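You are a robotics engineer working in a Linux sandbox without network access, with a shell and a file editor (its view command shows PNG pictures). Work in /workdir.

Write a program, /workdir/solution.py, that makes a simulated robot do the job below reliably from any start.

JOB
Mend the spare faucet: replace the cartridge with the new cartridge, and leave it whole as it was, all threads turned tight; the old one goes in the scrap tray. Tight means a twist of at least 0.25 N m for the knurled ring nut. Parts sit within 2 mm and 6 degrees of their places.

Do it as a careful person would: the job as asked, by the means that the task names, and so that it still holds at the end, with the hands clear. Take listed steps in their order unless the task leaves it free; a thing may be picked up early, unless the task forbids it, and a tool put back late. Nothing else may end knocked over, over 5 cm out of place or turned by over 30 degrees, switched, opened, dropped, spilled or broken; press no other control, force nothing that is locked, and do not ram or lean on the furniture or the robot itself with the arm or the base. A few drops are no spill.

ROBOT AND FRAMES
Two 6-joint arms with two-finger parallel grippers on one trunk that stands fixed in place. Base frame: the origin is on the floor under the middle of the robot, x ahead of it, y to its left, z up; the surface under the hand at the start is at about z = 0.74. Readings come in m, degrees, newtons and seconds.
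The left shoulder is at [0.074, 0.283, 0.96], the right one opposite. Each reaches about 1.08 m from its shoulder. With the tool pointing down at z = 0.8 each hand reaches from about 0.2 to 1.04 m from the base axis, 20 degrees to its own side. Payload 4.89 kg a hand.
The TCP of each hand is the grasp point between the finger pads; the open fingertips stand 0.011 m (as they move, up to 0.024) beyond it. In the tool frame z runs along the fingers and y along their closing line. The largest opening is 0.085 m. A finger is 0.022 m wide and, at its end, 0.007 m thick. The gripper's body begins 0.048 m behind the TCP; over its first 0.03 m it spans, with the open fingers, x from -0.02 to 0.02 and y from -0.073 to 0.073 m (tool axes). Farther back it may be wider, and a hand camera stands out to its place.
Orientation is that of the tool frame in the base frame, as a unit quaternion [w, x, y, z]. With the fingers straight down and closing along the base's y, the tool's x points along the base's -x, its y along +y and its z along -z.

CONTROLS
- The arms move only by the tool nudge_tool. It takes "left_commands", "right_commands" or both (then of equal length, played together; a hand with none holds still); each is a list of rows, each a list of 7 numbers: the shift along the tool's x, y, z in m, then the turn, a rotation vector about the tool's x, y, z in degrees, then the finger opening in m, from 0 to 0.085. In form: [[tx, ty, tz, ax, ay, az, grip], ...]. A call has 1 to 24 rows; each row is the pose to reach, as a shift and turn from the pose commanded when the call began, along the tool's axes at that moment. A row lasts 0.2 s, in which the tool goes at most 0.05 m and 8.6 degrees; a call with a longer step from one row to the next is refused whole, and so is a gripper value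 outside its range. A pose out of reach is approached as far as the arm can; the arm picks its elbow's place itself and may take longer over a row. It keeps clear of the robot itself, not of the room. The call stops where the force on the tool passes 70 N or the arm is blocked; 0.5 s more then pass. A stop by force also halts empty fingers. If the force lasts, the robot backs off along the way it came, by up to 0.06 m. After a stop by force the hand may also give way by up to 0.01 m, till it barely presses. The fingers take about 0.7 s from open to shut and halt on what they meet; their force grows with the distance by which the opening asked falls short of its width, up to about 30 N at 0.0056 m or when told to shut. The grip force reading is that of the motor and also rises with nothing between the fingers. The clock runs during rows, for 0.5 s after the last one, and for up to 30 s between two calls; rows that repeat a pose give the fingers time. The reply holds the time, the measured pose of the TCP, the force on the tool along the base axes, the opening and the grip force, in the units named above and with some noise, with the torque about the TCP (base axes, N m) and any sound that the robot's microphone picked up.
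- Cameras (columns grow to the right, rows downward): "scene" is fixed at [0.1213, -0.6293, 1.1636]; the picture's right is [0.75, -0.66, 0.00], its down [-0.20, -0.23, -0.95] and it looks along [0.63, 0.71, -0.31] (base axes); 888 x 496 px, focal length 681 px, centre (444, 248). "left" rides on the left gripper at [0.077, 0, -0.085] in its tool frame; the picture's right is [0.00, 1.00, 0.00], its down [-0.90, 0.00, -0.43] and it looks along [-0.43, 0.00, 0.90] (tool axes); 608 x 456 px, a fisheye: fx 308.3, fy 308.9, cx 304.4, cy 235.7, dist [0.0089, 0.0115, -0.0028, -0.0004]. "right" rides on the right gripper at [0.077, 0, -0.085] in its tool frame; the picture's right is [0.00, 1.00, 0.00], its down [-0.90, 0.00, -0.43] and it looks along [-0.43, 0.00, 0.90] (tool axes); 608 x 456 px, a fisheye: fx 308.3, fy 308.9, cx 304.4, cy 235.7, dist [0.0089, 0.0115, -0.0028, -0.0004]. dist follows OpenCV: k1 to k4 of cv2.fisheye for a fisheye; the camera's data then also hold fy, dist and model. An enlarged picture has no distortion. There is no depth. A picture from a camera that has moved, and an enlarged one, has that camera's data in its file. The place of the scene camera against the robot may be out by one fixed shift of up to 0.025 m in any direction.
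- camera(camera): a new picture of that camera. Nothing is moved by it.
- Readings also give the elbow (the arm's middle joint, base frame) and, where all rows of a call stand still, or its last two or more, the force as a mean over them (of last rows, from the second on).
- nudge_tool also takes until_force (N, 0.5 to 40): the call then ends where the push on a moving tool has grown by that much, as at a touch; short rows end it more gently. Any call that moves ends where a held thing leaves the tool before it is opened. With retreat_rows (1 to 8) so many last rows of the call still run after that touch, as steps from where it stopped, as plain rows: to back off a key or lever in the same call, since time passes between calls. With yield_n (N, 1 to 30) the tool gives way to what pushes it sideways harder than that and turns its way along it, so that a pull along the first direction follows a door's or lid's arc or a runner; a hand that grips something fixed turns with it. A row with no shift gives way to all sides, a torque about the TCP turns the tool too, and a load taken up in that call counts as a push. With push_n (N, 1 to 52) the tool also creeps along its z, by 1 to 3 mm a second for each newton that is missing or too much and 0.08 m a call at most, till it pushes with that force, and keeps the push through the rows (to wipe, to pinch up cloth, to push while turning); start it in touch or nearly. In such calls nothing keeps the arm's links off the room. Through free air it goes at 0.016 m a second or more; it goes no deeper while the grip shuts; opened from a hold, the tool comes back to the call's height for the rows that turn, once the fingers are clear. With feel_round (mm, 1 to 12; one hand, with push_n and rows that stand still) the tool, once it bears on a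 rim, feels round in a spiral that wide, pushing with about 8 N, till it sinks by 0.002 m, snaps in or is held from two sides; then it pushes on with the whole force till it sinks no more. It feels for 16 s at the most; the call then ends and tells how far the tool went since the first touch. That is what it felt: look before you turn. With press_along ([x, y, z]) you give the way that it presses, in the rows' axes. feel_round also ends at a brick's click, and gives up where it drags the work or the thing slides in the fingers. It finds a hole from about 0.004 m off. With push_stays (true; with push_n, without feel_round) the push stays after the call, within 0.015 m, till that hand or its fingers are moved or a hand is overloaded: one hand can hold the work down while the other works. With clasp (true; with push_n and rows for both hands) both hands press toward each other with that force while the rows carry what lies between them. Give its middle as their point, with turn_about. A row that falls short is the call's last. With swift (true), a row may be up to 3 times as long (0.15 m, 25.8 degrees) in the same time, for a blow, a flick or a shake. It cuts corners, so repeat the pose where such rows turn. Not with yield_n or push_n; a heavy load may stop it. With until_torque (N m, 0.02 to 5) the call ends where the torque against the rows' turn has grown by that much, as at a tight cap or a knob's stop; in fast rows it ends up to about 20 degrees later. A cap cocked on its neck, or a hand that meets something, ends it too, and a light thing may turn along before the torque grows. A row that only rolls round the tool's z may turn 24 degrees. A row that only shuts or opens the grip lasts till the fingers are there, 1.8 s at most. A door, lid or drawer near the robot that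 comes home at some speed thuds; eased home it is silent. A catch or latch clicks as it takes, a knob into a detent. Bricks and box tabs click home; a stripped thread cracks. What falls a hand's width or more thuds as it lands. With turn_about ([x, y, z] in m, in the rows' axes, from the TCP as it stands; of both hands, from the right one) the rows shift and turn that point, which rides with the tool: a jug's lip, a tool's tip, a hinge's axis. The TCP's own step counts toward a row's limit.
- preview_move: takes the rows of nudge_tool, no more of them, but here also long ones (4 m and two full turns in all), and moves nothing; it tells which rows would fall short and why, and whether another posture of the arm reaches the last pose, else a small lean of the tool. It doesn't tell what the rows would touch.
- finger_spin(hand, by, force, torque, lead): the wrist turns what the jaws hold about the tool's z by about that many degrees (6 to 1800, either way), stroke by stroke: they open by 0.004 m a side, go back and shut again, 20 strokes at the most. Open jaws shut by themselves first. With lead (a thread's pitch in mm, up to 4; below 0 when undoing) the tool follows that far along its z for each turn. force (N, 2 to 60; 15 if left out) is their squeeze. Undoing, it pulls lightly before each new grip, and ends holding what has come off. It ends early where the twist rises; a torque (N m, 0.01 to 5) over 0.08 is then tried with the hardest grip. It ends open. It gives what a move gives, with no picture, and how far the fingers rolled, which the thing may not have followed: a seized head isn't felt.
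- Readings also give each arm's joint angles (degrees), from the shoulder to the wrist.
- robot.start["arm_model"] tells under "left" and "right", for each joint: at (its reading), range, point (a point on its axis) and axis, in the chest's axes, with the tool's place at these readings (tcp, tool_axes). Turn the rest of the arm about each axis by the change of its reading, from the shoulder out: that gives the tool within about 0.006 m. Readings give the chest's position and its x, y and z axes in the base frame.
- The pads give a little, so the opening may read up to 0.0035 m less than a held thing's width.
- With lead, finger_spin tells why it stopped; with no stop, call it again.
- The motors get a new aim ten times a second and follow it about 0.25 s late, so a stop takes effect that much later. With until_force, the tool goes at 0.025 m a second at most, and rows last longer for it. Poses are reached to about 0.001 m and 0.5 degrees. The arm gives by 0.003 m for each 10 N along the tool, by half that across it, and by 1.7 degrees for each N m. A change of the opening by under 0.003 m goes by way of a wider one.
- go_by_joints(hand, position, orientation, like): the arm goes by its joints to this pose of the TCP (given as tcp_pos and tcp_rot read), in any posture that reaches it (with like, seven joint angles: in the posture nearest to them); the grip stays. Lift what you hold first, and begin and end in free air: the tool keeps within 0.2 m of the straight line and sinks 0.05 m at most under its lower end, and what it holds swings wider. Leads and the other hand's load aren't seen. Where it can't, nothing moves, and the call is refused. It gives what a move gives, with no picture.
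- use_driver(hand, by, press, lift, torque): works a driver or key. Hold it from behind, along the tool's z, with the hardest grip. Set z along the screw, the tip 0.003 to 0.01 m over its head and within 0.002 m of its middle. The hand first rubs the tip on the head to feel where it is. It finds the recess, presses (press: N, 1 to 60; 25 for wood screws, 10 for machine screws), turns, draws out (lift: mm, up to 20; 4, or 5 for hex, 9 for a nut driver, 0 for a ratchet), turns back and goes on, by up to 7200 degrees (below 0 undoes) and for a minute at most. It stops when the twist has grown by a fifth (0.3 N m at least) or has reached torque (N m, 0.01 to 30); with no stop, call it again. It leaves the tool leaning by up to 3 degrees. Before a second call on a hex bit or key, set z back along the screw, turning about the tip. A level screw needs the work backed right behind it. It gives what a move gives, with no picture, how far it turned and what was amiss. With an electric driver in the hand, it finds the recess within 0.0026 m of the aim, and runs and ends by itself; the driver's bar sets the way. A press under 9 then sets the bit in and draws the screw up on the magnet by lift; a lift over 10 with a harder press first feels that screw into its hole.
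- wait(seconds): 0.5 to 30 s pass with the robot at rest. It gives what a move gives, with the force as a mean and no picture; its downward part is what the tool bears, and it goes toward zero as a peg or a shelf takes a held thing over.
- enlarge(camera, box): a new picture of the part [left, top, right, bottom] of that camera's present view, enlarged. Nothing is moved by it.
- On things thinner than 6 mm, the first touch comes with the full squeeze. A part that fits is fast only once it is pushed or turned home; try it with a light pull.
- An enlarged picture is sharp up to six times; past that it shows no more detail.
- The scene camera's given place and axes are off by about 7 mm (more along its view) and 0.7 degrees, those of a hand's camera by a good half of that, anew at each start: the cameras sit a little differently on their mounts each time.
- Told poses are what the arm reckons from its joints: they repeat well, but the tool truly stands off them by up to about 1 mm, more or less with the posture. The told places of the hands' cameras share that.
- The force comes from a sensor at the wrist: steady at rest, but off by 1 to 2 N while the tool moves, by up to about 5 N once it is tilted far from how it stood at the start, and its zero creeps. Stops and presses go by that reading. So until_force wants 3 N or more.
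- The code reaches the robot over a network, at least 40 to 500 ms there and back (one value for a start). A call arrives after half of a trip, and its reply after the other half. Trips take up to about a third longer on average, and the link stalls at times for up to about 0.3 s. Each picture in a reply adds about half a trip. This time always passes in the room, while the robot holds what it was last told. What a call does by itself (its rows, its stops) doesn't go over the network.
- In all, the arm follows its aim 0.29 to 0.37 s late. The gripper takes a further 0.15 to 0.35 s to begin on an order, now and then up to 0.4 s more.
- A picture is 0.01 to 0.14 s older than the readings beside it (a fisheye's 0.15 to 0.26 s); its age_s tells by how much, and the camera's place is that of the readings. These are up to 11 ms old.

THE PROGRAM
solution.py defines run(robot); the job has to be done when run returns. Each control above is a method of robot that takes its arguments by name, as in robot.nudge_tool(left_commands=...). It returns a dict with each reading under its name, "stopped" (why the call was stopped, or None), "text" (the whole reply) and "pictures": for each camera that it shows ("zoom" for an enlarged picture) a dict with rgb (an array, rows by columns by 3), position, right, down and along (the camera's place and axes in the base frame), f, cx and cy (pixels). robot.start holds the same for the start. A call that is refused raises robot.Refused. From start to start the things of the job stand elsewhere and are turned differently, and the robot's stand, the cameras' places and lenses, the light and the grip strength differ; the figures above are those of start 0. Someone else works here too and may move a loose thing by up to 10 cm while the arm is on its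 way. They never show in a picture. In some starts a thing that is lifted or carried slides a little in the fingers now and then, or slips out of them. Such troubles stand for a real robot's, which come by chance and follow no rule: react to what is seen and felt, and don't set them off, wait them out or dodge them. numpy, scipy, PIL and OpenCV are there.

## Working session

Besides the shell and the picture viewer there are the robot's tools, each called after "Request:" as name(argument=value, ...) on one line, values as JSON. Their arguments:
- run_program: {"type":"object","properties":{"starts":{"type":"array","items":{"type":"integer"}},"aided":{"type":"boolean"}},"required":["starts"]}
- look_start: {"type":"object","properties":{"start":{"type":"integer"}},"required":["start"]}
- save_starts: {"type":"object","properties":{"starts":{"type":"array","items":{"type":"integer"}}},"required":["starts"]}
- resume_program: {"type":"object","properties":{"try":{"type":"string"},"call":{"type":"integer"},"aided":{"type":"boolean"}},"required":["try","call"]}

Start 0 reads:
time_s: 0.0
left_tcp_pos: [0.6639, 0.3485, 1.0946]
left_tcp_rot: [0.0, 0.0, 1.0, 0.0]
left_contact_force: [0.0, 0.0, 0.0]
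left_ft_torque: [0.0, 0.0, 0.0]
left_width: 0.0851
left_grasp_force: 0.0
left_joint angles: [-6.0, 14.0, 0.0, 81.2, 95.2, 90.0, -6.0]
left_elbow: [0.163, 0.424, 1.3718]
right_tcp_pos: [0.5976, -0.1272, 1.0521]
right_tcp_rot: [0.0, 0.0, 1.0, 0.001]
right_contact_force: [0.0, 0.0, 0.0]
right_ft_torque: [0.0, 0.0, 0.0]
right_width: 0.0851
right_grasp_force: 0.1
right_joint angles: [15.9, 15.4, 0.0, 85.8, 101.1, 89.9, 15.9]
right_elbow: [0.166, -0.3818, 1.3701]
chest position: [0.0002, -0.0, 0.96]
chest axes: [[1.0, 0.0, 0.0], [0.0, 1.0, 0.0], [0.0, 0.0, 1.0]]
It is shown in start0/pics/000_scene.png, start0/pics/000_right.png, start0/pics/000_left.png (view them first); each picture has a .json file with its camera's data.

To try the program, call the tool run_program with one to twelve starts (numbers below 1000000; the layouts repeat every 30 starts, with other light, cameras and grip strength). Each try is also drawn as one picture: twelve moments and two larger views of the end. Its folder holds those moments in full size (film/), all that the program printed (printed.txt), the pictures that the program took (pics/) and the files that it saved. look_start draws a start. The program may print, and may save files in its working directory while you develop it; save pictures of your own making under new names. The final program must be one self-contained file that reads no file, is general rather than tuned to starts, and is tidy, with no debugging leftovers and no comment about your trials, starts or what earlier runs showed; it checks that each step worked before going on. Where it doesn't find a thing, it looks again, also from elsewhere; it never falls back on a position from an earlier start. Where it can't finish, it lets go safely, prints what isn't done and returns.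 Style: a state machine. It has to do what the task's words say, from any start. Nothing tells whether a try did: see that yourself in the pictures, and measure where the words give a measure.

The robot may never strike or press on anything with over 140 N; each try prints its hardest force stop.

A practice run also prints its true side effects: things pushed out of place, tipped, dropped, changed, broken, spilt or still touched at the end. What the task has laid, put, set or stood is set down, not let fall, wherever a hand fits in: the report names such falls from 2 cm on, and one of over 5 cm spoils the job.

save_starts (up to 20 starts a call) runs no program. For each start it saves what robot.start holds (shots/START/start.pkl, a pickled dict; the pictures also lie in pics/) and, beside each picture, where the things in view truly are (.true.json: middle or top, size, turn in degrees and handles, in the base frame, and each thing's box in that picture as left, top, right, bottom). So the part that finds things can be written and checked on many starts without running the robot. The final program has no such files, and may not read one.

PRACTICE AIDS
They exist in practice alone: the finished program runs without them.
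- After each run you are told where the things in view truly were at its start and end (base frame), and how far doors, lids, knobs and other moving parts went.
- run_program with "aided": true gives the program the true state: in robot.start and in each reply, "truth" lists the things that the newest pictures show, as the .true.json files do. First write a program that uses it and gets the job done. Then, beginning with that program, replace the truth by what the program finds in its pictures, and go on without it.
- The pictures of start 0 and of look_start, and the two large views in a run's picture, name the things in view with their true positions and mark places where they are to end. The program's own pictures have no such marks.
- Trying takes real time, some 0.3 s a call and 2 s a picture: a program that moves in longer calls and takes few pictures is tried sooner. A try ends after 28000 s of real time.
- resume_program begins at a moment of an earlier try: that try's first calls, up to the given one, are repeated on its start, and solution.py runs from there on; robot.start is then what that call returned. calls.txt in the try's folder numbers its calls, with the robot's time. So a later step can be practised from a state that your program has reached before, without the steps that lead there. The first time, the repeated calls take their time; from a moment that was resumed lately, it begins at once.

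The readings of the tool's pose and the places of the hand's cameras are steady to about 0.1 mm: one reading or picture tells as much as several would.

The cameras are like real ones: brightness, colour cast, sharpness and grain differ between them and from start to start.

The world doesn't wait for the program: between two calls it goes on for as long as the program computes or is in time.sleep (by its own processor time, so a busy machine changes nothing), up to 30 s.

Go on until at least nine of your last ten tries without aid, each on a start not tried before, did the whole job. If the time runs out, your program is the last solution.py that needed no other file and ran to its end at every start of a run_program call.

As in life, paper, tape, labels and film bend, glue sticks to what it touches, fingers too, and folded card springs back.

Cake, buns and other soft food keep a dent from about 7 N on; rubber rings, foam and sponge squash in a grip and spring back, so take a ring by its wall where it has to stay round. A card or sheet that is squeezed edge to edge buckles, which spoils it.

```bash
cd /workdir; ls -laR . | head -50; cat start0/pics/*.json; nproc; free -g; python3 -c "import cv2, scipy, numpy; print(cv2.__version__, scipy.__version__, numpy.__version__)"; pip list 2>/dev/null
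```

```text
.:
total 16
drwxr-xr-x  4 agent agent 4096 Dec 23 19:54 .
drwxr-xr-x 22 root  root  4096 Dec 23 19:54 ..
drwxr-xr-x  2 agent agent 4096 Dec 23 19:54 pics
drwxr-xr-x  3 agent agent 4096 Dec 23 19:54 start0

./pics:
total 8
drwxr-xr-x 2 agent agent 4096 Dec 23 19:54 .
drwxr-xr-x 4 agent agent 4096 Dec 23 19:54 ..

./start0:
total 12
drwxr-xr-x 3 agent agent 4096 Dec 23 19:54 .
drwxr-xr-x 4 agent agent 4096 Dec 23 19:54 ..
drwxr-xr-x 2 agent agent 4096 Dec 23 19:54 pics

./start0/pics:
total 1220
drwxr-xr-x 2 agent agent   4096 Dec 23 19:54 .
drwxr-xr-x 3 agent agent   4096 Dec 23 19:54 ..
-rw-r--r-- 1 agent agent    270 Jan  1  1970 000_left.json
-rw-r--r-- 1 agent agent 342563 Jan  1  1970 000_left.png
-rw-r--r-- 1 agent agent    272 Jan  1  1970 000_right.json
-rw-r--r-- 1 agent agent 353039 Jan  1  1970 000_right.png
-rw-r--r-- 1 agent agent    197 Jan  1  1970 000_scene.json
-rw-r--r-- 1 agent agent 524813 Jan  1  1970 000_scene.png
{"position": [0.5867, 0.3499, 1.1798], "right": [-0.0006, 1.0, -0.0003], "down": [0.9023, 0.0007, 0.4311], "along": [0.4311, 0.0, -0.9023], "f": 308.3, "cx": 304.4, "cy": 235.7, "fy": 308.9, "dist": [0.0089, 0.0115, -0.0028, -0.0004], "model": "fisheye", "age_s": 0.225}{"position": [0.521, -0.1285, 1.1368], "right": [-0.0006, 1.0, 0.0015], "down": [0.9025, -0.0001, 0.4308], "along": [0.4308, 0.0017, -0.9025], "f": 308.3, "cx": 304.4, "cy": 235.7, "fy": 308.9, "dist": [0.0089, 0.0115, -0.0028, -0.0004], "model": "fisheye", "age_s": 0.19}{"position": [0.1213, -0.6293, 1.1636], "right": [0.7497, -0.6618, 0.0], "down": [-0.2031, -0.23, -0.9518], "along": [0.6299, 0.7135, -0.3068], "f": 681.4, "cx": 444.0, "cy": 248.0, "age_s": 0.043}2
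               total        used        free      shared  buff/cache   available
Mem:               3           0           3           0           0           3
Swap:              0           0           0
4.12.0 1.16.1 2.3.5
```

View /workdir/start0/pics/000_scene.png

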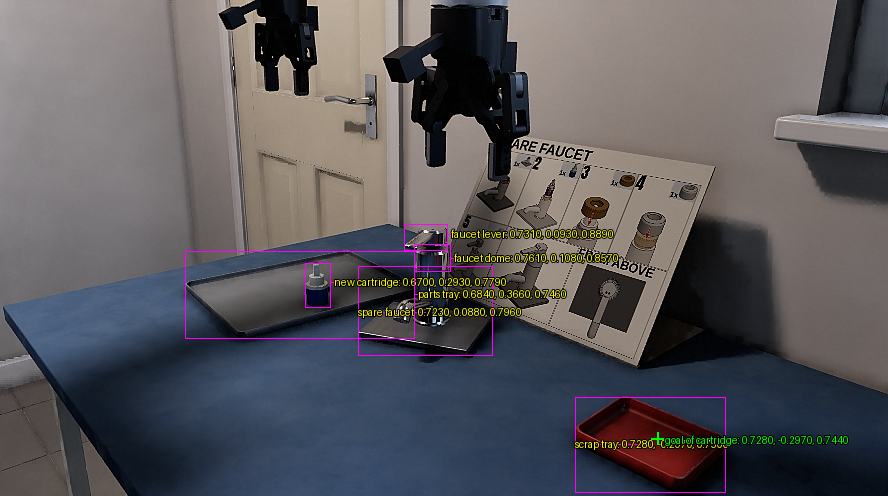

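View /workdir/start0/pics/000_right.png

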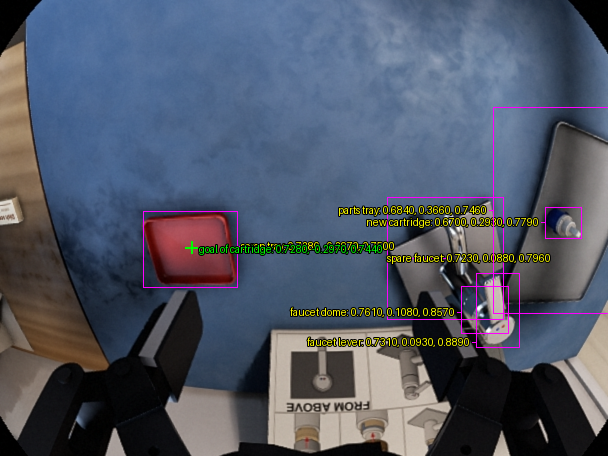

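View /workdir/start0/pics/000_left.png

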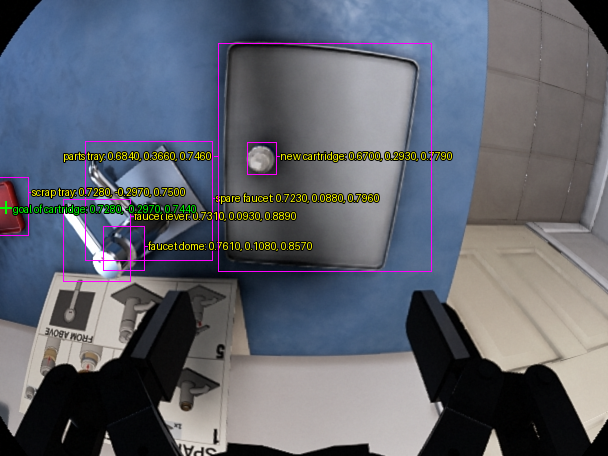

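Request:
save_starts(starts=[0,1,2,3,4,5,6,7,8,9,10,11,12,13,14])

```text
shots/0: start.pkl, pics/000_scene.true.json, pics/000_right.true.json, pics/000_left.true.json
shots/1: start.pkl, pics/000_scene.true.json, pics/000_right.true.json, pics/000_left.true.json
shots/2: start.pkl, pics/000_scene.true.json, pics/000_right.true.json, pics/000_left.true.json
shots/3: start.pkl, pics/000_scene.true.json, pics/000_right.true.json, pics/000_left.true.json
shots/4: start.pkl, pics/000_scene.true.json, pics/000_right.true.json, pics/000_left.true.json
shots/5: start.pkl, pics/000_scene.true.json, pics/000_right.true.json, pics/000_left.true.json
shots/6: start.pkl, pics/000_scene.true.json, pics/000_right.true.json, pics/000_left.true.json
shots/7: start.pkl, pics/000_scene.true.json, pics/000_right.true.json, pics/000_left.true.json
shots/8: start.pkl, pics/000_scene.true.json, pics/000_right.true.json, pics/000_left.true.json
shots/9: start.pkl, pics/000_scene.true.json, pics/000_right.true.json, pics/000_left.true.json
shots/10: start.pkl, pics/000_scene.true.json, pics/000_right.true.json, pics/000_left.true.json
shots/11: start.pkl, pics/000_scene.true.json, pics/000_right.true.json, pics/000_left.true.json
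shots/12: start.pkl, pics/000_scene.true.json, pics/000_right.true.json, pics/000_left.true.json
shots/13: start.pkl, pics/000_scene.true.json, pics/000_right.true.json, pics/000_left.true.json
shots/14: start.pkl, pics/000_scene.true.json, pics/000_right.true.json, pics/000_left.true.json
```

```bash
cd /workdir; ls -R shots | head -40; cat shots/0/pics/*.true.json; python3 -c "
import pickle
d=pickle.load(open('shots/0/start.pkl','rb'))
for k,v in d.items():
    if k!='pictures': print(k,':',v)
for k,v in d['pictures'].items(): print(k,{a:(b if a!='rgb' else b.shape) for a,b in v.items()})
"
```

```text
shots:
0
1
10
11
12
13
14
2
3
4
5
6
7
8
9

shots/0:
pics
start.pkl

shots/0/pics:
000_left.json
000_left.png
000_left.true.json
000_right.json
000_right.png
000_right.true.json
000_scene.json
000_scene.png
000_scene.true.json

shots/1:
pics
start.pkl

shots/1/pics:
000_left.json
000_left.png
000_left.true.json
{"time_s": 0.0, "things": [{"name": "spare faucet", "centre": [0.723, 0.088, 0.796], "size": [0.17, 0.175, 0.112], "yaw": -62.0, "tilt": 0, "foot_top_z": [0.74, 0.852], "box": [85, 141, 212, 260]}, {"name": "new cartridge", "centre": [0.67, 0.293, 0.779], "size": [0.04, 0.035, 0.07], "yaw": -26.0, "tilt": 0, "foot_top_z": [0.744, 0.814], "box": [247, 142, 276, 174]}, {"name": "faucet dome", "centre": [0.761, 0.108, 0.857], "size": [0.052, 0.052, 0.033], "yaw": -62.0, "tilt": 0, "foot_top_z": [0.84, 0.873], "box": [103, 226, 144, 270]}, {"name": "faucet lever", "centre": [0.731, 0.093, 0.889], "size": [0.044, 0.11, 0.022], "yaw": -62.0, "tilt": 0, "foot_top_z": [0.878, 0.9], "box": [63, 199, 130, 281]}, {"name": "scrap tray", "top": [0.728, -0.297, 0.744], "size": [0.124, 0.104], "yaw": -87.0}, {"name": "parts tray", "centre": [0.684, 0.366, 0.746], "size": [0.26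, 0.33, 0.013], "yaw": -95.0, "tilt": 0, "foot_top_z": [0.74, 0.753], "box": [218, 43, 431, 271]}, {"name": "scrap tray", "centre": [0.728, -0.297, 0.75], "size": [0.13, 0.11, 0.02], "yaw": -87.0, "tilt": 0, "foot_top_z": [0.74, 0.76], "box": [-24, 177, 28, 235]}]}{"time_s": 0.0, "things": [{"name": "spare faucet", "centre": [0.723, 0.088, 0.796], "size": [0.17, 0.175, 0.112], "yaw": -62.0, "tilt": 0, "foot_top_z": [0.74, 0.852], "box": [387, 197, 503, 319]}, {"name": "new cartridge", "centre": [0.67, 0.293, 0.779], "size": [0.04, 0.035, 0.07], "yaw": -26.0, "tilt": 0, "foot_top_z": [0.744, 0.814], "box": [545, 207, 581, 238]}, {"name": "faucet dome", "centre": [0.761, 0.108, 0.857], "size": [0.052, 0.052, 0.033], "yaw": -62.0, "tilt": 0, "foot_top_z": [0.84, 0.873], "box": [461, 286, 508, 333]}, {"name": "faucet lever", "centre": [0.731, 0.093, 0.889], "size": [0.044, 0.11, 0.022], "yaw": -62.0, "tilt": 0, "foot_top_z": [0.878, 0.9], "box": [476, 273, 519, 347]}, {"name": "scrap tray", "top": [0.728, -0.297, 0.744], "size": [0.124, 0.104], "yaw": -87.0}, {"name": "parts tray", "centre": [0.684, 0.366, 0.746], "size": [0.26, 0.33, 0.013], "yaw": -95.0, "tilt": 0, "foot_top_z": [0.74, 0.753], "box": [493, 107, 638, 313]}, {"name": "scrap tray", "centre": [0.728, -0.297, 0.75], "size": [0.13, 0.11, 0.02], "yaw": -87.0, "tilt": 0, "foot_top_z": [0.74, 0.76], "box": [143, 211, 237, 287]}]}{"time_s": 0.0, "things": [{"name": "spare faucet", "centre": [0.723, 0.088, 0.796], "size": [0.17, 0.175, 0.112], "yaw": -62.0, "tilt": 0, "foot_top_z": [0.74, 0.852], "box": [358, 266, 492, 355]}, {"name": "new cartridge", "centre": [0.67, 0.293, 0.779], "size": [0.04, 0.035, 0.07], "yaw": -26.0, "tilt": 0, "foot_top_z": [0.744, 0.814], "box": [305, 263, 330, 307]}, {"name": "faucet dome",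 "centre": [0.761, 0.108, 0.857], "size": [0.052, 0.052, 0.033], "yaw": -62.0, "tilt": 0, "foot_top_z": [0.84, 0.873], "box": [414, 244, 450, 271]}, {"name": "faucet lever", "centre": [0.731, 0.093, 0.889], "size": [0.044, 0.11, 0.022], "yaw": -62.0, "tilt": 0, "foot_top_z": [0.878, 0.9], "box": [404, 224, 447, 250]}, {"name": "scrap tray", "top": [0.728, -0.297, 0.744], "size": [0.124, 0.104], "yaw": -87.0}, {"name": "parts tray", "centre": [0.684, 0.366, 0.746], "size": [0.26, 0.33, 0.013], "yaw": -95.0, "tilt": 0, "foot_top_z": [0.74, 0.753], "box": [185, 251, 414, 338]}, {"name": "scrap tray", "centre": [0.728, -0.297, 0.75], "size": [0.13, 0.11, 0.02], "yaw": -87.0, "tilt": 0, "foot_top_z": [0.74, 0.76], "box": [575, 397, 725, 492]}]}stopped : None
text : time_s: 0.0
left_tcp_pos: [0.6639, 0.3485, 1.0946]
left_tcp_rot: [0.0, 0.0, 1.0, 0.0]
left_contact_force: [0.0, 0.0, 0.0]
left_ft_torque: [0.0, 0.0, 0.0]
left_width: 0.0851
left_grasp_force: 0.0
left_joint angles: [-6.0, 14.0, 0.0, 81.2, 95.2, 90.0, -6.0]
left_elbow: [0.163, 0.424, 1.3718]
right_tcp_pos: [0.5976, -0.1272, 1.0521]
right_tcp_rot: [0.0, 0.0, 1.0, 0.001]
right_contact_force: [0.0, 0.0, 0.0]
right_ft_torque: [0.0, 0.0, 0.0]
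right_width: 0.0851
right_grasp_force: 0.1
right_joint angles: [15.9, 15.4, 0.0, 85.8, 101.1, 89.9, 15.9]
right_elbow: [0.166, -0.3818, 1.3701]
chest position: [0.0002, -0.0, 0.96]
chest axes: [[1.0, 0.0, 0.0], [0.0, 1.0, 0.0], [0.0, 0.0, 1.0]]
time_s : 0.0
left_tcp_pos : [0.6639, 0.3485, 1.0946]
left_tcp_rot : [0.0, 0.0, 1.0, 0.0]
left_contact_force : [0.0, 0.0, 0.0]
left_ft_torque : [0.0, 0.0, 0.0]
left_width : 0.0851
left_grasp_force : 0.0
left_joint angles : [-6.0, 14.0, 0.0, 81.2, 95.2, 90.0, -6.0]
left_elbow : [0.163, 0.424, 1.3718]
right_tcp_pos : [0.5976, -0.1272, 1.0521]
right_tcp_rot : [0.0, 0.0, 1.0, 0.001]
right_contact_force : [0.0, 0.0, 0.0]
right_ft_torque : [0.0, 0.0, 0.0]
right_width : 0.0851
right_grasp_force : 0.1
right_joint angles : [15.9, 15.4, 0.0, 85.8, 101.1, 89.9, 15.9]
right_elbow : [0.166, -0.3818, 1.3701]
chest position : [0.0002, -0.0, 0.96]
chest axes : [[1.0, 0.0, 0.0], [0.0, 1.0, 0.0], [0.0, 0.0, 1.0]]
arm_model : {'left': {'at': [-5.99, 13.98, 0.0, 81.24, 95.24, 89.97, -5.98], 'range': [[-170.0, 170.0], [-95.0, 112.0], [0.0, 0.0], [2.0, 164.0], [-66.0, 273.0], [-170.0, 170.0], [-175.0, 175.0]], 'point': [[0.06, 0.42, 0.0], [0.0744, 0.2828, 0.0], [0.0744, 0.2828, 0.0], [0.1628, 0.4238, 0.4124], [0.5511, 0.4645, 0.3767], [0.5643, 0.3382, 0.3767], [0.6638, 0.3486, 0.2767]], 'axis': [[0.0, 0.0, -1.0], [-0.1044, 0.9945, 0.0], [0.0, 0.0, 0.0], [-0.1044, 0.9945, 0.0], [0.1044, -0.9945, 0.0], [0.9945, 0.1044, 0.0002], [-0.0003, 0.0005, 1.0]], 'slides': [False, False, False, False, False, False, False], 'tcp': [0.6639, 0.3485, 0.1347], 'tool_axes': [[-1.0, -0.0003, -0.0003], [-0.0003, 1.0, -0.0005], [0.0003, -0.0005, -1.0]]}, 'right': {'at': [15.9, 15.36, 0.0, 85.75, 101.13, 89.94, 15.89], 'range': [[-170.0, 170.0], [-95.0, 112.0], [0.0, 0.0], [2.0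, 164.0], [-66.0, 273.0], [-170.0, 170.0], [-175.0, 175.0]], 'point': [[0.06, -0.42, 0.0], [0.0222, -0.2873, 0.0], [0.0222, -0.2873, 0.0], [0.1664, -0.3824, 0.4098], [0.5363, -0.277, 0.3343], [0.5015, -0.1549, 0.3343], [0.5976, -0.1274, 0.2343]], 'axis': [[0.0, 0.0, 1.0], [-0.274, 0.9617, 0.0], [0.0, 0.0, 0.0], [-0.274, 0.9617, 0.0], [0.274, -0.9617, 0.0], [-0.9617, -0.274, -0.0002], [-0.0001, 0.001, -1.0]], 'slides': [False, False, False, False, False, False, False], 'tcp': [0.5976, -0.1272, 0.0922], 'tool_axes': [[-1.0, -0.0003, 0.0001], [-0.0003, 1.0, 0.001], [-0.0001, 0.001, -1.0]]}}
scene {'position': array([ 0.1213, -0.6293,  1.1636]), 'right': array([ 0.7497, -0.6618,  0.    ]), 'down': array([-0.2031, -0.23  , -0.9518]), 'along': array([ 0.6299,  0.7135, -0.3068]), 'f': 681.4, 'cx': 444.0, 'cy': 248.0, 'age_s': 0.043, 'rgb': (496, 888, 3)}
right {'position': array([ 0.521 , -0.1285,  1.1368]), 'right': array([-6.0e-04,  1.0e+00,  1.5e-03]), 'down': array([ 9.025e-01, -1.000e-04,  4.308e-01]), 'along': array([ 0.4308,  0.0017, -0.9025]), 'f': 308.3, 'cx': 304.4, 'cy': 235.7, 'fy': 308.9, 'dist': array([ 0.0089,  0.0115, -0.0028, -0.0004]), 'model': 'fisheye', 'age_s': 0.19, 'rgb': (456, 608, 3)}
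left {'position': array([0.5867, 0.3499, 1.1798]), 'right': array([-6.e-04,  1.e+00, -3.e-04]), 'down': array([9.023e-01, 7.000e-04, 4.311e-01]), 'along': array([ 0.4311,  0.    , -0.9023]), 'f': 308.3, 'cx': 304.4, 'cy': 235.7, 'fy': 308.9, 'dist': array([ 0.0089,  0.0115, -0.0028, -0.0004]), 'model': 'fisheye', 'age_s': 0.225, 'rgb': (456, 608, 3)}
```

Request:
save_starts(starts=[15,16,17,18,19])

```text
shots/15: start.pkl, pics/000_scene.true.json, pics/000_right.true.json, pics/000_left.true.json
shots/16: start.pkl, pics/000_scene.true.json, pics/000_right.true.json, pics/000_left.true.json
shots/17: start.pkl, pics/000_scene.true.json, pics/000_right.true.json, pics/000_left.true.json
shots/18: start.pkl, pics/000_scene.true.json, pics/000_right.true.json, pics/000_left.true.json
shots/19: start.pkl, pics/000_scene.true.json, pics/000_right.true.json, pics/000_left.true.json
```

```bash
cd /workdir; cat > tl.py <<'E'
import json,pickle,glob,os
def truth(s):
    T={}
    for c in ['scene','left','right']:
        for t in json.load(open(f'shots/{s}/pics/000_{c}.true.json'))['things']:
            if 'centre' in t: T[t['name']]=t
    return T
def start(s): return pickle.load(open(f'shots/{s}/start.pkl','rb'))
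E
python3 -c "
from tl import *
for s in range(20):
    T=truth(s); d=start(s)
    print(s, 'L',d['left_tcp_pos'],'R',d['right_tcp_pos'],'scene',d['pictures']['scene']['position'], d['chest position'])
    for k,t in T.items(): print('    ',k,t['centre'],t['size'],t['yaw'],t['foot_top_z'])
"
python3 -c "
from tl import *
import numpy as np
from PIL import Image
ims=[start(s)['pictures']['scene']['rgb'] for s in range(1,13)]
ims=[np.array(Image.fromarray(i).resize((666,372))) for i in ims]
Image.fromarray(np.vstack([np.hstack(ims[i*3:i*3+3]) for i in range(4)])).save('pics/m.png')
"
```

```text
0 L [0.6639, 0.3485, 1.0946] R [0.5976, -0.1272, 1.0521] scene [ 0.1213 -0.6293  1.1636] [0.0002, -0.0, 0.96]
     spare faucet [0.723, 0.088, 0.796] [0.17, 0.175, 0.112] -62.0 [0.74, 0.852]
     new cartridge [0.67, 0.293, 0.779] [0.04, 0.035, 0.07] -26.0 [0.744, 0.814]
     faucet dome [0.761, 0.108, 0.857] [0.052, 0.052, 0.033] -62.0 [0.84, 0.873]
     faucet lever [0.731, 0.093, 0.889] [0.044, 0.11, 0.022] -62.0 [0.878, 0.9]
     parts tray [0.684, 0.366, 0.746] [0.26, 0.33, 0.013] -95.0 [0.74, 0.753]
     scrap tray [0.728, -0.297, 0.75] [0.13, 0.11, 0.02] -87.0 [0.74, 0.76]
1 L [0.6007, 0.2095, 1.1354] R [0.5493, -0.2492, 1.085] scene [ 0.353  -0.7724  1.1277] [-0.0001, 0.0, 0.9599]
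     spare faucet [0.712, 0.016, 0.796] [0.17, 0.175, 0.112] -100.0 [0.74, 0.852]
     new cartridge [0.792, 0.4, 0.779] [0.04, 0.035, 0.07] 143.0 [0.744, 0.814]
     faucet dome [0.754, 0.008, 0.857] [0.052, 0.052, 0.033] -100.0 [0.84, 0.873]
     faucet lever [0.721, 0.014, 0.889] [0.044, 0.11, 0.022] -100.0 [0.878, 0.9]
     cartridge [0.754, 0.008, 0.859] [0.04, 0.035, 0.07] -100.0 [0.824, 0.894]
2 L [0.6022, 0.2624, 1.0923] R [0.5304, -0.1823, 1.1011] scene [0.0696 0.5334 1.2476] [-0.0002, -0.0002, 0.9601]
     spare faucet [0.555, 0.028, 0.796] [0.17, 0.175, 0.112] -94.0 [0.74, 0.852]
     new cartridge [0.693, 0.107, 0.775] [0.04, 0.035, 0.07] 102.0 [0.74, 0.81]
     faucet dome [0.598, 0.025, 0.857] [0.052, 0.052, 0.033] -94.0 [0.84, 0.873]
     faucet lever [0.565, 0.027, 0.889] [0.044, 0.11, 0.022] -94.0 [0.878, 0.9]
     parts tray [0.632, 0.349, 0.746] [0.26, 0.33, 0.013] -82.0 [0.74, 0.753]
     scrap tray [0.655, -0.282, 0.75] [0.13, 0.11, 0.02] -83.0 [0.74, 0.76]
     spare faucet leaflet [0.873, -0.079, 0.873] [0.42, 0.193, 0.265] -94.0 [0.74, 1.005]
3 L [0.5597, 0.2867, 1.0929] R [0.5413, -0.145, 1.0767] scene [ 0.0617 -0.6104  1.1858] [-0.0, -0.0001, 0.9599]
     spare faucet [0.645, 0.056, 0.796] [0.17, 0.175, 0.112] -137.0 [0.74, 0.852]
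     new cartridge [0.554, 0.304, 0.779] [0.04, 0.035, 0.07] 70.0 [0.744, 0.814]
     faucet dome [0.674, 0.025, 0.857] [0.052, 0.052, 0.033] -137.0 [0.84, 0.873]
     faucet lever [0.652, 0.049, 0.889] [0.044, 0.11, 0.022] -137.0 [0.878, 0.9]
     cartridge [0.674, 0.025, 0.859] [0.04, 0.035, 0.07] -137.0 [0.824, 0.894]
     scrap tray [0.668, -0.225, 0.75] [0.13, 0.11, 0.02] -121.0 [0.74, 0.76]
     parts tray [0.634, 0.41, 0.746] [0.26, 0.33, 0.013] -91.0 [0.74, 0.753]
4 L [0.54, 0.1515, 1.1261] R [0.6127, -0.325, 1.1031] scene [ 0.041  -0.6516  1.0874] [0.0, -0.0001, 0.9599]
     spare faucet [0.65, -0.022, 0.796] [0.17, 0.175, 0.112] -71.0 [0.74, 0.852]
     new cartridge [0.725, 0.145, 0.775] [0.04, 0.035, 0.07] 158.0 [0.74, 0.81]
     faucet dome [0.69, -0.008, 0.857] [0.052, 0.052, 0.033] -71.0 [0.84, 0.873]
     faucet lever [0.659, -0.019, 0.889] [0.044, 0.11, 0.022] -71.0 [0.878, 0.9]
     cartridge [0.69, -0.008, 0.859] [0.04, 0.035, 0.07] -71.0 [0.824, 0.894]
     scrap tray [0.818, -0.328, 0.75] [0.13, 0.11, 0.02] -106.0 [0.74, 0.76]
5 L [0.6712, 0.4343, 1.079] R [0.5348, -0.17, 1.0988] scene [-0.0504 -0.5073  1.207 ] [-0.0002, -0.0, 0.9602]
     spare faucet [0.607, 0.097, 0.796] [0.17, 0.175, 0.112] -83.0 [0.74, 0.852]
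     new cartridge [0.774, 0.38, 0.779] [0.04, 0.035, 0.07] 12.0 [0.744, 0.814]
     faucet dome [0.649, 0.102, 0.857] [0.052, 0.052, 0.033] -83.0 [0.84, 0.873]
     faucet lever [0.616, 0.099, 0.889] [0.044, 0.11, 0.022] -83.0 [0.878, 0.9]
     parts tray [0.704, 0.471, 0.746] [0.26, 0.33, 0.013] -77.0 [0.74, 0.753]
6 L [0.5412, 0.145, 1.077] R [0.5138, -0.224, 1.1204] scene [ 0.2349 -1.1344  1.2219] [-0.0001, -0.0, 0.96]
     spare faucet [0.759, -0.029, 0.796] [0.17, 0.175, 0.112] -107.0 [0.74, 0.852]
     new cartridge [0.637, 0.267, 0.779] [0.04, 0.035, 0.07] -140.0 [0.744, 0.814]
     faucet dome [0.799, -0.042, 0.857] [0.052, 0.052, 0.033] -107.0 [0.84, 0.873]
     faucet lever [0.768, -0.032, 0.889] [0.044, 0.11, 0.022] -107.0 [0.878, 0.9]
7 L [0.5325, 0.3183, 1.071] R [0.5816, -0.2398, 1.114] scene [0.2196 0.7061 1.1032] [-0.0, 0.0001, 0.9601]
     spare faucet [0.631, 0.025, 0.796] [0.17, 0.175, 0.112] -42.0 [0.74, 0.852]
     new cartridge [0.605, 0.255, 0.775] [0.04, 0.035, 0.07] 31.0 [0.74, 0.81]
     faucet dome [0.659, 0.057, 0.857] [0.052, 0.052, 0.033] -42.0 [0.84, 0.873]
     faucet lever [0.637, 0.032, 0.889] [0.044, 0.11, 0.022] -42.0 [0.878, 0.9]
     cartridge [0.659, 0.057, 0.859] [0.04, 0.035, 0.07] -42.0 [0.824, 0.894]
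     parts tray [0.642, 0.449, 0.746] [0.26, 0.33, 0.013] -91.0 [0.74, 0.753]
     scrap tray [0.646, -0.258, 0.75] [0.13, 0.11, 0.02] -97.0 [0.74, 0.76]
8 L [0.4753, 0.2971, 1.0982] R [0.537, -0.1605, 1.1489] scene [ 0.1657 -0.6575  1.1646] [-0.0, -0.0001, 0.96]
     spare faucet [0.756, 0.089, 0.796] [0.17, 0.175, 0.112] -120.0 [0.74, 0.852]
     new cartridge [0.706, 0.382, 0.779] [0.04, 0.035, 0.07] -26.0 [0.744, 0.814]
     faucet dome [0.793, 0.068, 0.857] [0.052, 0.052, 0.033] -120.0 [0.84, 0.873]
     faucet lever [0.764, 0.084, 0.889] [0.044, 0.11, 0.022] -120.0 [0.878, 0.9]
     cartridge [0.793, 0.068, 0.859] [0.04, 0.035, 0.07] -120.0 [0.824, 0.894]
9 L [0.5022, 0.2481, 1.0553] R [0.5287, -0.1855, 1.1281] scene [-0.0251  1.0411  1.1679] [-0.0001, -0.0, 0.9601]
     spare faucet [0.775, -0.021, 0.796] [0.17, 0.175, 0.112] -51.0 [0.74, 0.852]
     new cartridge [0.652, 0.355, 0.779] [0.04, 0.035, 0.07] 129.0 [0.744, 0.814]
     faucet dome [0.808, 0.006, 0.857] [0.052, 0.052, 0.033] -51.0 [0.84, 0.873]
     faucet lever [0.782, -0.015, 0.889] [0.044, 0.11, 0.022] -51.0 [0.878, 0.9]
     parts tray [0.765, 0.329, 0.746] [0.26, 0.33, 0.013] -103.0 [0.74, 0.753]
10 L [0.5376, 0.1591, 1.1571] R [0.5745, -0.3205, 1.0782] scene [0.098  0.9986 1.404 ] [0.0001, -0.0002, 0.9601]
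     spare faucet [0.649, -0.095, 0.796] [0.17, 0.175, 0.112] -72.0 [0.74, 0.852]
     new cartridge [0.598, 0.331, 0.779] [0.04, 0.035, 0.07] 85.0 [0.744, 0.814]
     faucet dome [0.689, -0.082, 0.857] [0.052, 0.052, 0.033] -72.0 [0.84, 0.873]
     faucet lever [0.658, -0.092, 0.889] [0.044, 0.11, 0.022] -72.0 [0.878, 0.9]
     scrap tray [0.694, -0.367, 0.75] [0.13, 0.11, 0.02] -117.0 [0.74, 0.76]
11 L [0.5324, 0.2979, 1.1549] R [0.5169, -0.2177, 1.1146] scene [ 0.1361 -1.0946  1.207 ] [0.0001, -0.0001, 0.9601]
     spare faucet [0.721, 0.023, 0.796] [0.17, 0.175, 0.112] -79.0 [0.74, 0.852]
     new cartridge [0.688, 0.337, 0.779] [0.04, 0.035, 0.07] -84.0 [0.744, 0.814]
     faucet dome [0.762, 0.032, 0.857] [0.052, 0.052, 0.033] -79.0 [0.84, 0.873]
     faucet lever [0.73, 0.025, 0.889] [0.044, 0.11, 0.022] -79.0 [0.878, 0.9]
     scrap tray [0.749, -0.318, 0.75] [0.13, 0.11, 0.02] -86.0 [0.74, 0.76]
12 L [0.5675, 0.3525, 1.0558] R [0.5978, -0.1924, 1.1117] scene [ 0.0441 -0.7474  1.1704] [0.0, 0.0001, 0.9601]
     spare faucet [0.623, 0.052, 0.796] [0.17, 0.175, 0.112] -71.0 [0.74, 0.852]
     new cartridge [0.568, 0.336, 0.779] [0.04, 0.035, 0.07] -32.0 [0.744, 0.814]
     faucet dome [0.664, 0.066, 0.857] [0.052, 0.052, 0.033] -71.0 [0.84, 0.873]
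     faucet lever [0.632, 0.055, 0.889] [0.044, 0.11, 0.022] -71.0 [0.878, 0.9]
     parts tray [0.703, 0.416, 0.746] [0.26, 0.33, 0.013] -88.0 [0.74, 0.753]
     scrap tray [0.746, -0.345, 0.75] [0.13, 0.11, 0.02] -79.0 [0.74, 0.76]
     spare faucet leaflet [0.883, -0.041, 0.873] [0.42, 0.193, 0.265] -93.0 [0.74, 1.005]
13 L [0.6195, 0.2145, 1.0817] R [0.6351, -0.3373, 1.0608] scene [ 0.1503 -1.0918  1.2717] [-0.0, -0.0001, 0.9599]
     spare faucet [0.736, 0.021, 0.796] [0.17, 0.175, 0.112] -91.0 [0.74, 0.852]
     new cartridge [0.639, 0.226, 0.775] [0.04, 0.035, 0.07] 163.0 [0.74, 0.81]
     faucet dome [0.779, 0.021, 0.857] [0.052, 0.052, 0.033] -91.0 [0.84, 0.873]
     faucet lever [0.746, 0.021, 0.889] [0.044, 0.11, 0.022] -91.0 [0.878, 0.9]
     scrap tray [0.789, -0.325, 0.75] [0.13, 0.11, 0.02] -91.0 [0.74, 0.76]
14 L [0.5033, 0.2472, 1.1403] R [0.5426, -0.1398, 1.0791] scene [ 0.0472 -0.7168  1.0671] [-0.0002, 0.0002, 0.9601]
     spare faucet [0.679, 0.096, 0.796] [0.17, 0.175, 0.112] -109.0 [0.74, 0.852]
     new cartridge [0.576, 0.336, 0.779] [0.04, 0.035, 0.07] -43.0 [0.744, 0.814]
     faucet dome [0.72, 0.082, 0.857] [0.052, 0.052, 0.033] -109.0 [0.84, 0.873]
     faucet lever [0.689, 0.093, 0.889] [0.044, 0.11, 0.022] -109.0 [0.878, 0.9]
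     cartridge [0.72, 0.082, 0.859] [0.04, 0.035, 0.07] -109.0 [0.824, 0.894]
     scrap tray [0.724, -0.327, 0.75] [0.13, 0.11, 0.02] -72.0 [0.74, 0.76]
15 L [0.5929, 0.3875, 1.1586] R [0.5551, -0.077, 1.1059] scene [ 0.3399 -0.6431  1.0694] [0.0002, 0.0001, 0.9598]
     spare faucet [0.632, 0.171, 0.796] [0.17, 0.175, 0.112] -102.0 [0.74, 0.852]
     new cartridge [0.612, 0.361, 0.779] [0.04, 0.035, 0.07] -105.0 [0.744, 0.814]
     faucet dome [0.674, 0.162, 0.857] [0.052, 0.052, 0.033] -102.0 [0.84, 0.873]
     faucet lever [0.642, 0.169, 0.889] [0.044, 0.11, 0.022] -102.0 [0.878, 0.9]
     cartridge [0.674, 0.162, 0.859] [0.04, 0.035, 0.07] -102.0 [0.824, 0.894]
     scrap tray [0.679, -0.033, 0.75] [0.13, 0.11, 0.02] 5.0 [0.74, 0.76]
     spare faucet leaflet [0.901, -0.034, 0.873] [0.42, 0.193, 0.265] -95.0 [0.74, 1.005]
16 L [0.5712, 0.2082, 1.1142] R [0.474, -0.2993, 1.1424] scene [ 0.2833 -0.8153  1.2008] [0.0, -0.0002, 0.9601]
     spare faucet [0.588, -0.052, 0.796] [0.17, 0.175, 0.112] -110.0 [0.74, 0.852]
     new cartridge [0.645, 0.314, 0.779] [0.04, 0.035, 0.07] 102.0 [0.744, 0.814]
     faucet dome [0.628, -0.067, 0.857] [0.052, 0.052, 0.033] -110.0 [0.84, 0.873]
     faucet lever [0.597, -0.056, 0.889] [0.044, 0.11, 0.022] -110.0 [0.878, 0.9]
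     parts tray [0.703, 0.301, 0.746] [0.26, 0.33, 0.013] -96.0 [0.74, 0.753]
17 L [0.6009, 0.3368, 1.0988] R [0.6399, -0.2963, 1.0668] scene [0.01   0.6273 1.0809] [0.0001, 0.0, 0.96]
     spare faucet [0.603, -0.025, 0.796] [0.17, 0.175, 0.112] -31.0 [0.74, 0.852]
     new cartridge [0.673, 0.355, 0.779] [0.04, 0.035, 0.07] 85.0 [0.744, 0.814]
     faucet dome [0.625, 0.011, 0.857] [0.052, 0.052, 0.033] -31.0 [0.84, 0.873]
     faucet lever [0.608, -0.017, 0.889] [0.044, 0.11, 0.022] -31.0 [0.878, 0.9]
     cartridge [0.625, 0.011, 0.859] [0.04, 0.035, 0.07] -31.0 [0.824, 0.894]
     scrap tray [0.693, -0.313, 0.75] [0.13, 0.11, 0.02] -75.0 [0.74, 0.76]
     parts tray [0.683, 0.33, 0.746] [0.26, 0.33, 0.013] -98.0 [0.74, 0.753]
     spare faucet leaflet [0.929, -0.06, 0.873] [0.42, 0.193, 0.265] -92.0 [0.74, 1.005]
18 L [0.6593, 0.2198, 1.0739] R [0.5799, -0.3251, 1.128] scene [ 0.4087 -0.8006  1.2289] [0.0001, -0.0001, 0.9599]
     spare faucet [0.74, -0.025, 0.796] [0.17, 0.175, 0.112] -90.0 [0.74, 0.852]
     new cartridge [0.732, 0.133, 0.775] [0.04, 0.035, 0.07] 123.0 [0.74, 0.81]
     faucet dome [0.783, -0.025, 0.857] [0.052, 0.052, 0.033] -90.0 [0.84, 0.873]
     faucet lever [0.75, -0.025, 0.889] [0.044, 0.11, 0.022] -90.0 [0.878, 0.9]
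     parts tray [0.791, 0.403, 0.746] [0.26, 0.33, 0.013] -80.0 [0.74, 0.753]
     scrap tray [0.751, -0.346, 0.75] [0.13, 0.11, 0.02] -90.0 [0.74, 0.76]
     spare faucet leaflet [0.968, 0.011, 0.873] [0.42, 0.193, 0.265] -87.0 [0.74, 1.005]
19 L [0.595, 0.2445, 1.0789] R [0.6561, -0.2026, 1.0715] scene [ 0.1438 -0.5961  1.0712] [0.0, 0.0001, 0.9599]
     spare faucet [0.676, 0.042, 0.796] [0.17, 0.175, 0.112] -150.0 [0.74, 0.852]
     new cartridge [0.726, 0.421, 0.779] [0.04, 0.035, 0.07] -47.0 [0.744, 0.814]
     faucet dome [0.697, 0.006, 0.857] [0.052, 0.052, 0.033] -150.0 [0.84, 0.873]
     faucet lever [0.681, 0.034, 0.889] [0.044, 0.11, 0.022] -150.0 [0.878, 0.9]
     cartridge [0.697, 0.006, 0.859] [0.04, 0.035, 0.07] -150.0 [0.824, 0.894]
     scrap tray [0.663, -0.214, 0.75] [0.13, 0.11, 0.02] -112.0 [0.74, 0.76]
     parts tray [0.757, 0.416, 0.746] [0.26, 0.33, 0.013] -100.0 [0.74, 0.753]
     spare faucet leaflet [0.965, -0.047, 0.873] [0.42, 0.193, 0.265] -90.0 [0.74, 1.005]
```

View /workdir/pics/m.png

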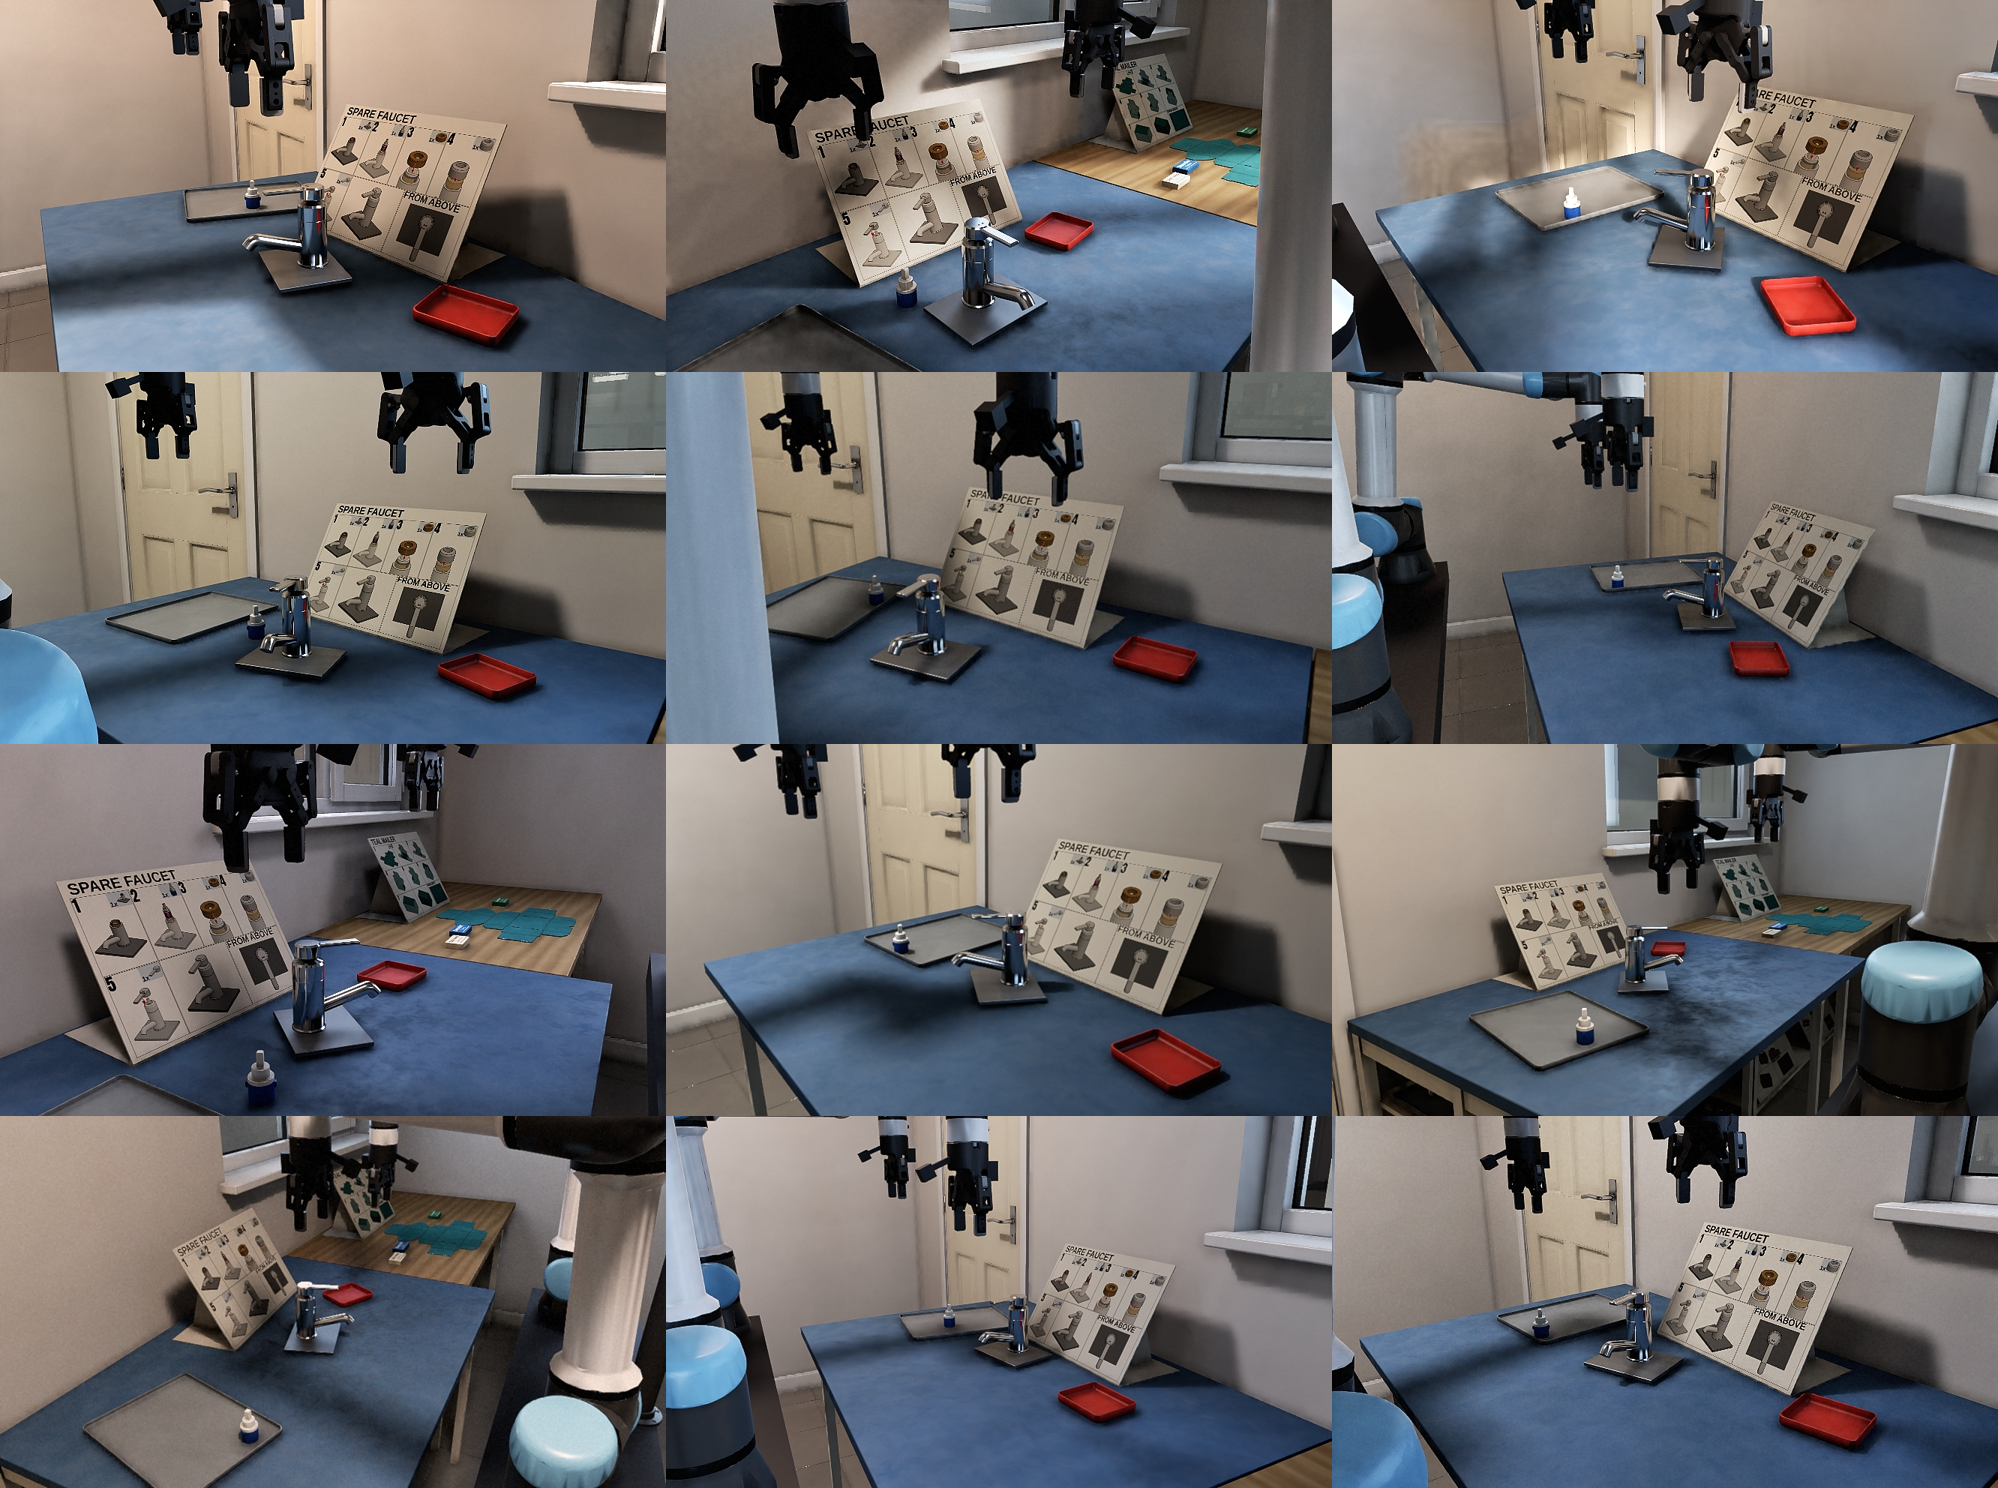

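```bash
cd /workdir; cat > base.py <<'E'
import math
import numpy as np
import cv2
from scipy.spatial.transform import Rotation as Rot

def rot_of(q):
    return Rot.from_quat([q[1], q[2], q[3], q[0]]).as_matrix()

def quat_of(R):
    x, y, z, w = Rot.from_matrix(R).as_quat()
    return [float(w), float(x), float(y), float(z)]

def Rz(d): return Rot.from_euler('z', d, degrees=True).as_matrix()
def Ry(d): return Rot.from_euler('y', d, degrees=True).as_matrix()
def Rx(d): return Rot.from_euler('x', d, degrees=True).as_matrix()
DOWN = np.diag([-1.0, 1.0, -1.0])
def down(yaw, pitch=0.0):
    return Rz(yaw) @ Ry(-pitch) @ DOWN

class Arm:
    def __init__(s, robot, side):
        s.robot, s.side = robot, side
        s.r = robot.start
        s.p = np.array(s.r[side + '_tcp_pos']); s.R = rot_of(s.r[side + '_tcp_rot'])
        s.grip = 0.085
    def meas(s, r=None):
        r = r or s.r
        return np.array(r[s.side + '_tcp_pos']), rot_of(r[s.side + '_tcp_rot'])
    def show(s, tag=''):
        r = s.r; k = s.side
        p, R = s.meas()
        print(tag, 't', r['time_s'], 'p', p, 'yaw %.1f' % np.degrees(np.arctan2(-R[1,0], -R[0,0])), 'F', r[k+'_contact_force'], 'T', r[k+'_ft_torque'], 'w', r[k+'_width'], 'g', r[k+'_grasp_force'], 'stop', r['stopped'])
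    def move(s, p=None, R=None, grip=None, step=0.045, ang=8.0, hold=0, **kw):
        p = s.p if p is None else np.array(p, float); R = s.R if R is None else R
        if grip is not None: s.grip = grip
        while True:
            d = s.R.T @ (p - s.p); w = Rot.from_matrix(s.R.T @ R).as_rotvec(degrees=True)
            n = max(1, math.ceil(np.linalg.norm(d) / step - 1e-6), math.ceil(np.linalg.norm(w) / ang - 1e-6))
            m = min(n, 24 - hold)
            rows = [[*(d * i / n), *(w * i / n), s.grip] for i in range(1, m + 1)]
            if m == n: rows += [rows[-1]] * hold
            rows = [[float(x) for x in r] for r in rows]
            s.r = s.robot.nudge_tool(**{s.side + '_commands': rows}, **kw)
            if s.r['stopped'] or 'push_n' in kw or 'yield_n' in kw:
                s.p, s.R = s.meas(); return s.r
            s.p = s.p + s.R @ (d * m / n); s.R = s.R @ Rot.from_rotvec(w * m / n, degrees=True).as_matrix()
            if m == n: return s.r
    def sync(s, r):
        s.r = r; s.p, s.R = s.meas(); return r
E
cat > e.py <<'E'
def run(robot):
    T = {t['name']: t for t in robot.start['truth'] if 'centre' in t} if isinstance(robot.start['truth'], list) else robot.start['truth']
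    print(robot.start['truth'])
    L, R = Arm(robot, 'left'), Arm(robot, 'right')
    r = robot.enlarge(camera='scene', box=[430,110,730,380]); print(r['text']); print({k:v for k,v in r['pictures']['zoom'].items() if k!='rgb'}, r['pictures']['zoom']['rgb'].shape)
    r = R.move([0.66,-0.08,1.02], down(0, 25)); print(r['text']); print(r.keys(), r['pictures'].keys())
    r = robot.camera(camera='right'); print(r['text'])
    for box in ([150,60,450,300],[150,60,300,180],[300,60,450,180]):
        r = robot.enlarge(camera='right', box=box); print(r['text']);print({k:v for k,v in r['pictures']['zoom'].items() if k!='rgb'}, r['pictures']['zoom']['rgb'].shape)
    r = robot.enlarge(camera='scene', box=[350,210,500,360])
    r = robot.enlarge(camera='scene', box=[280,250,360,320])
E
cat base.py e.py > solution.py
```

```text
(no output)
```

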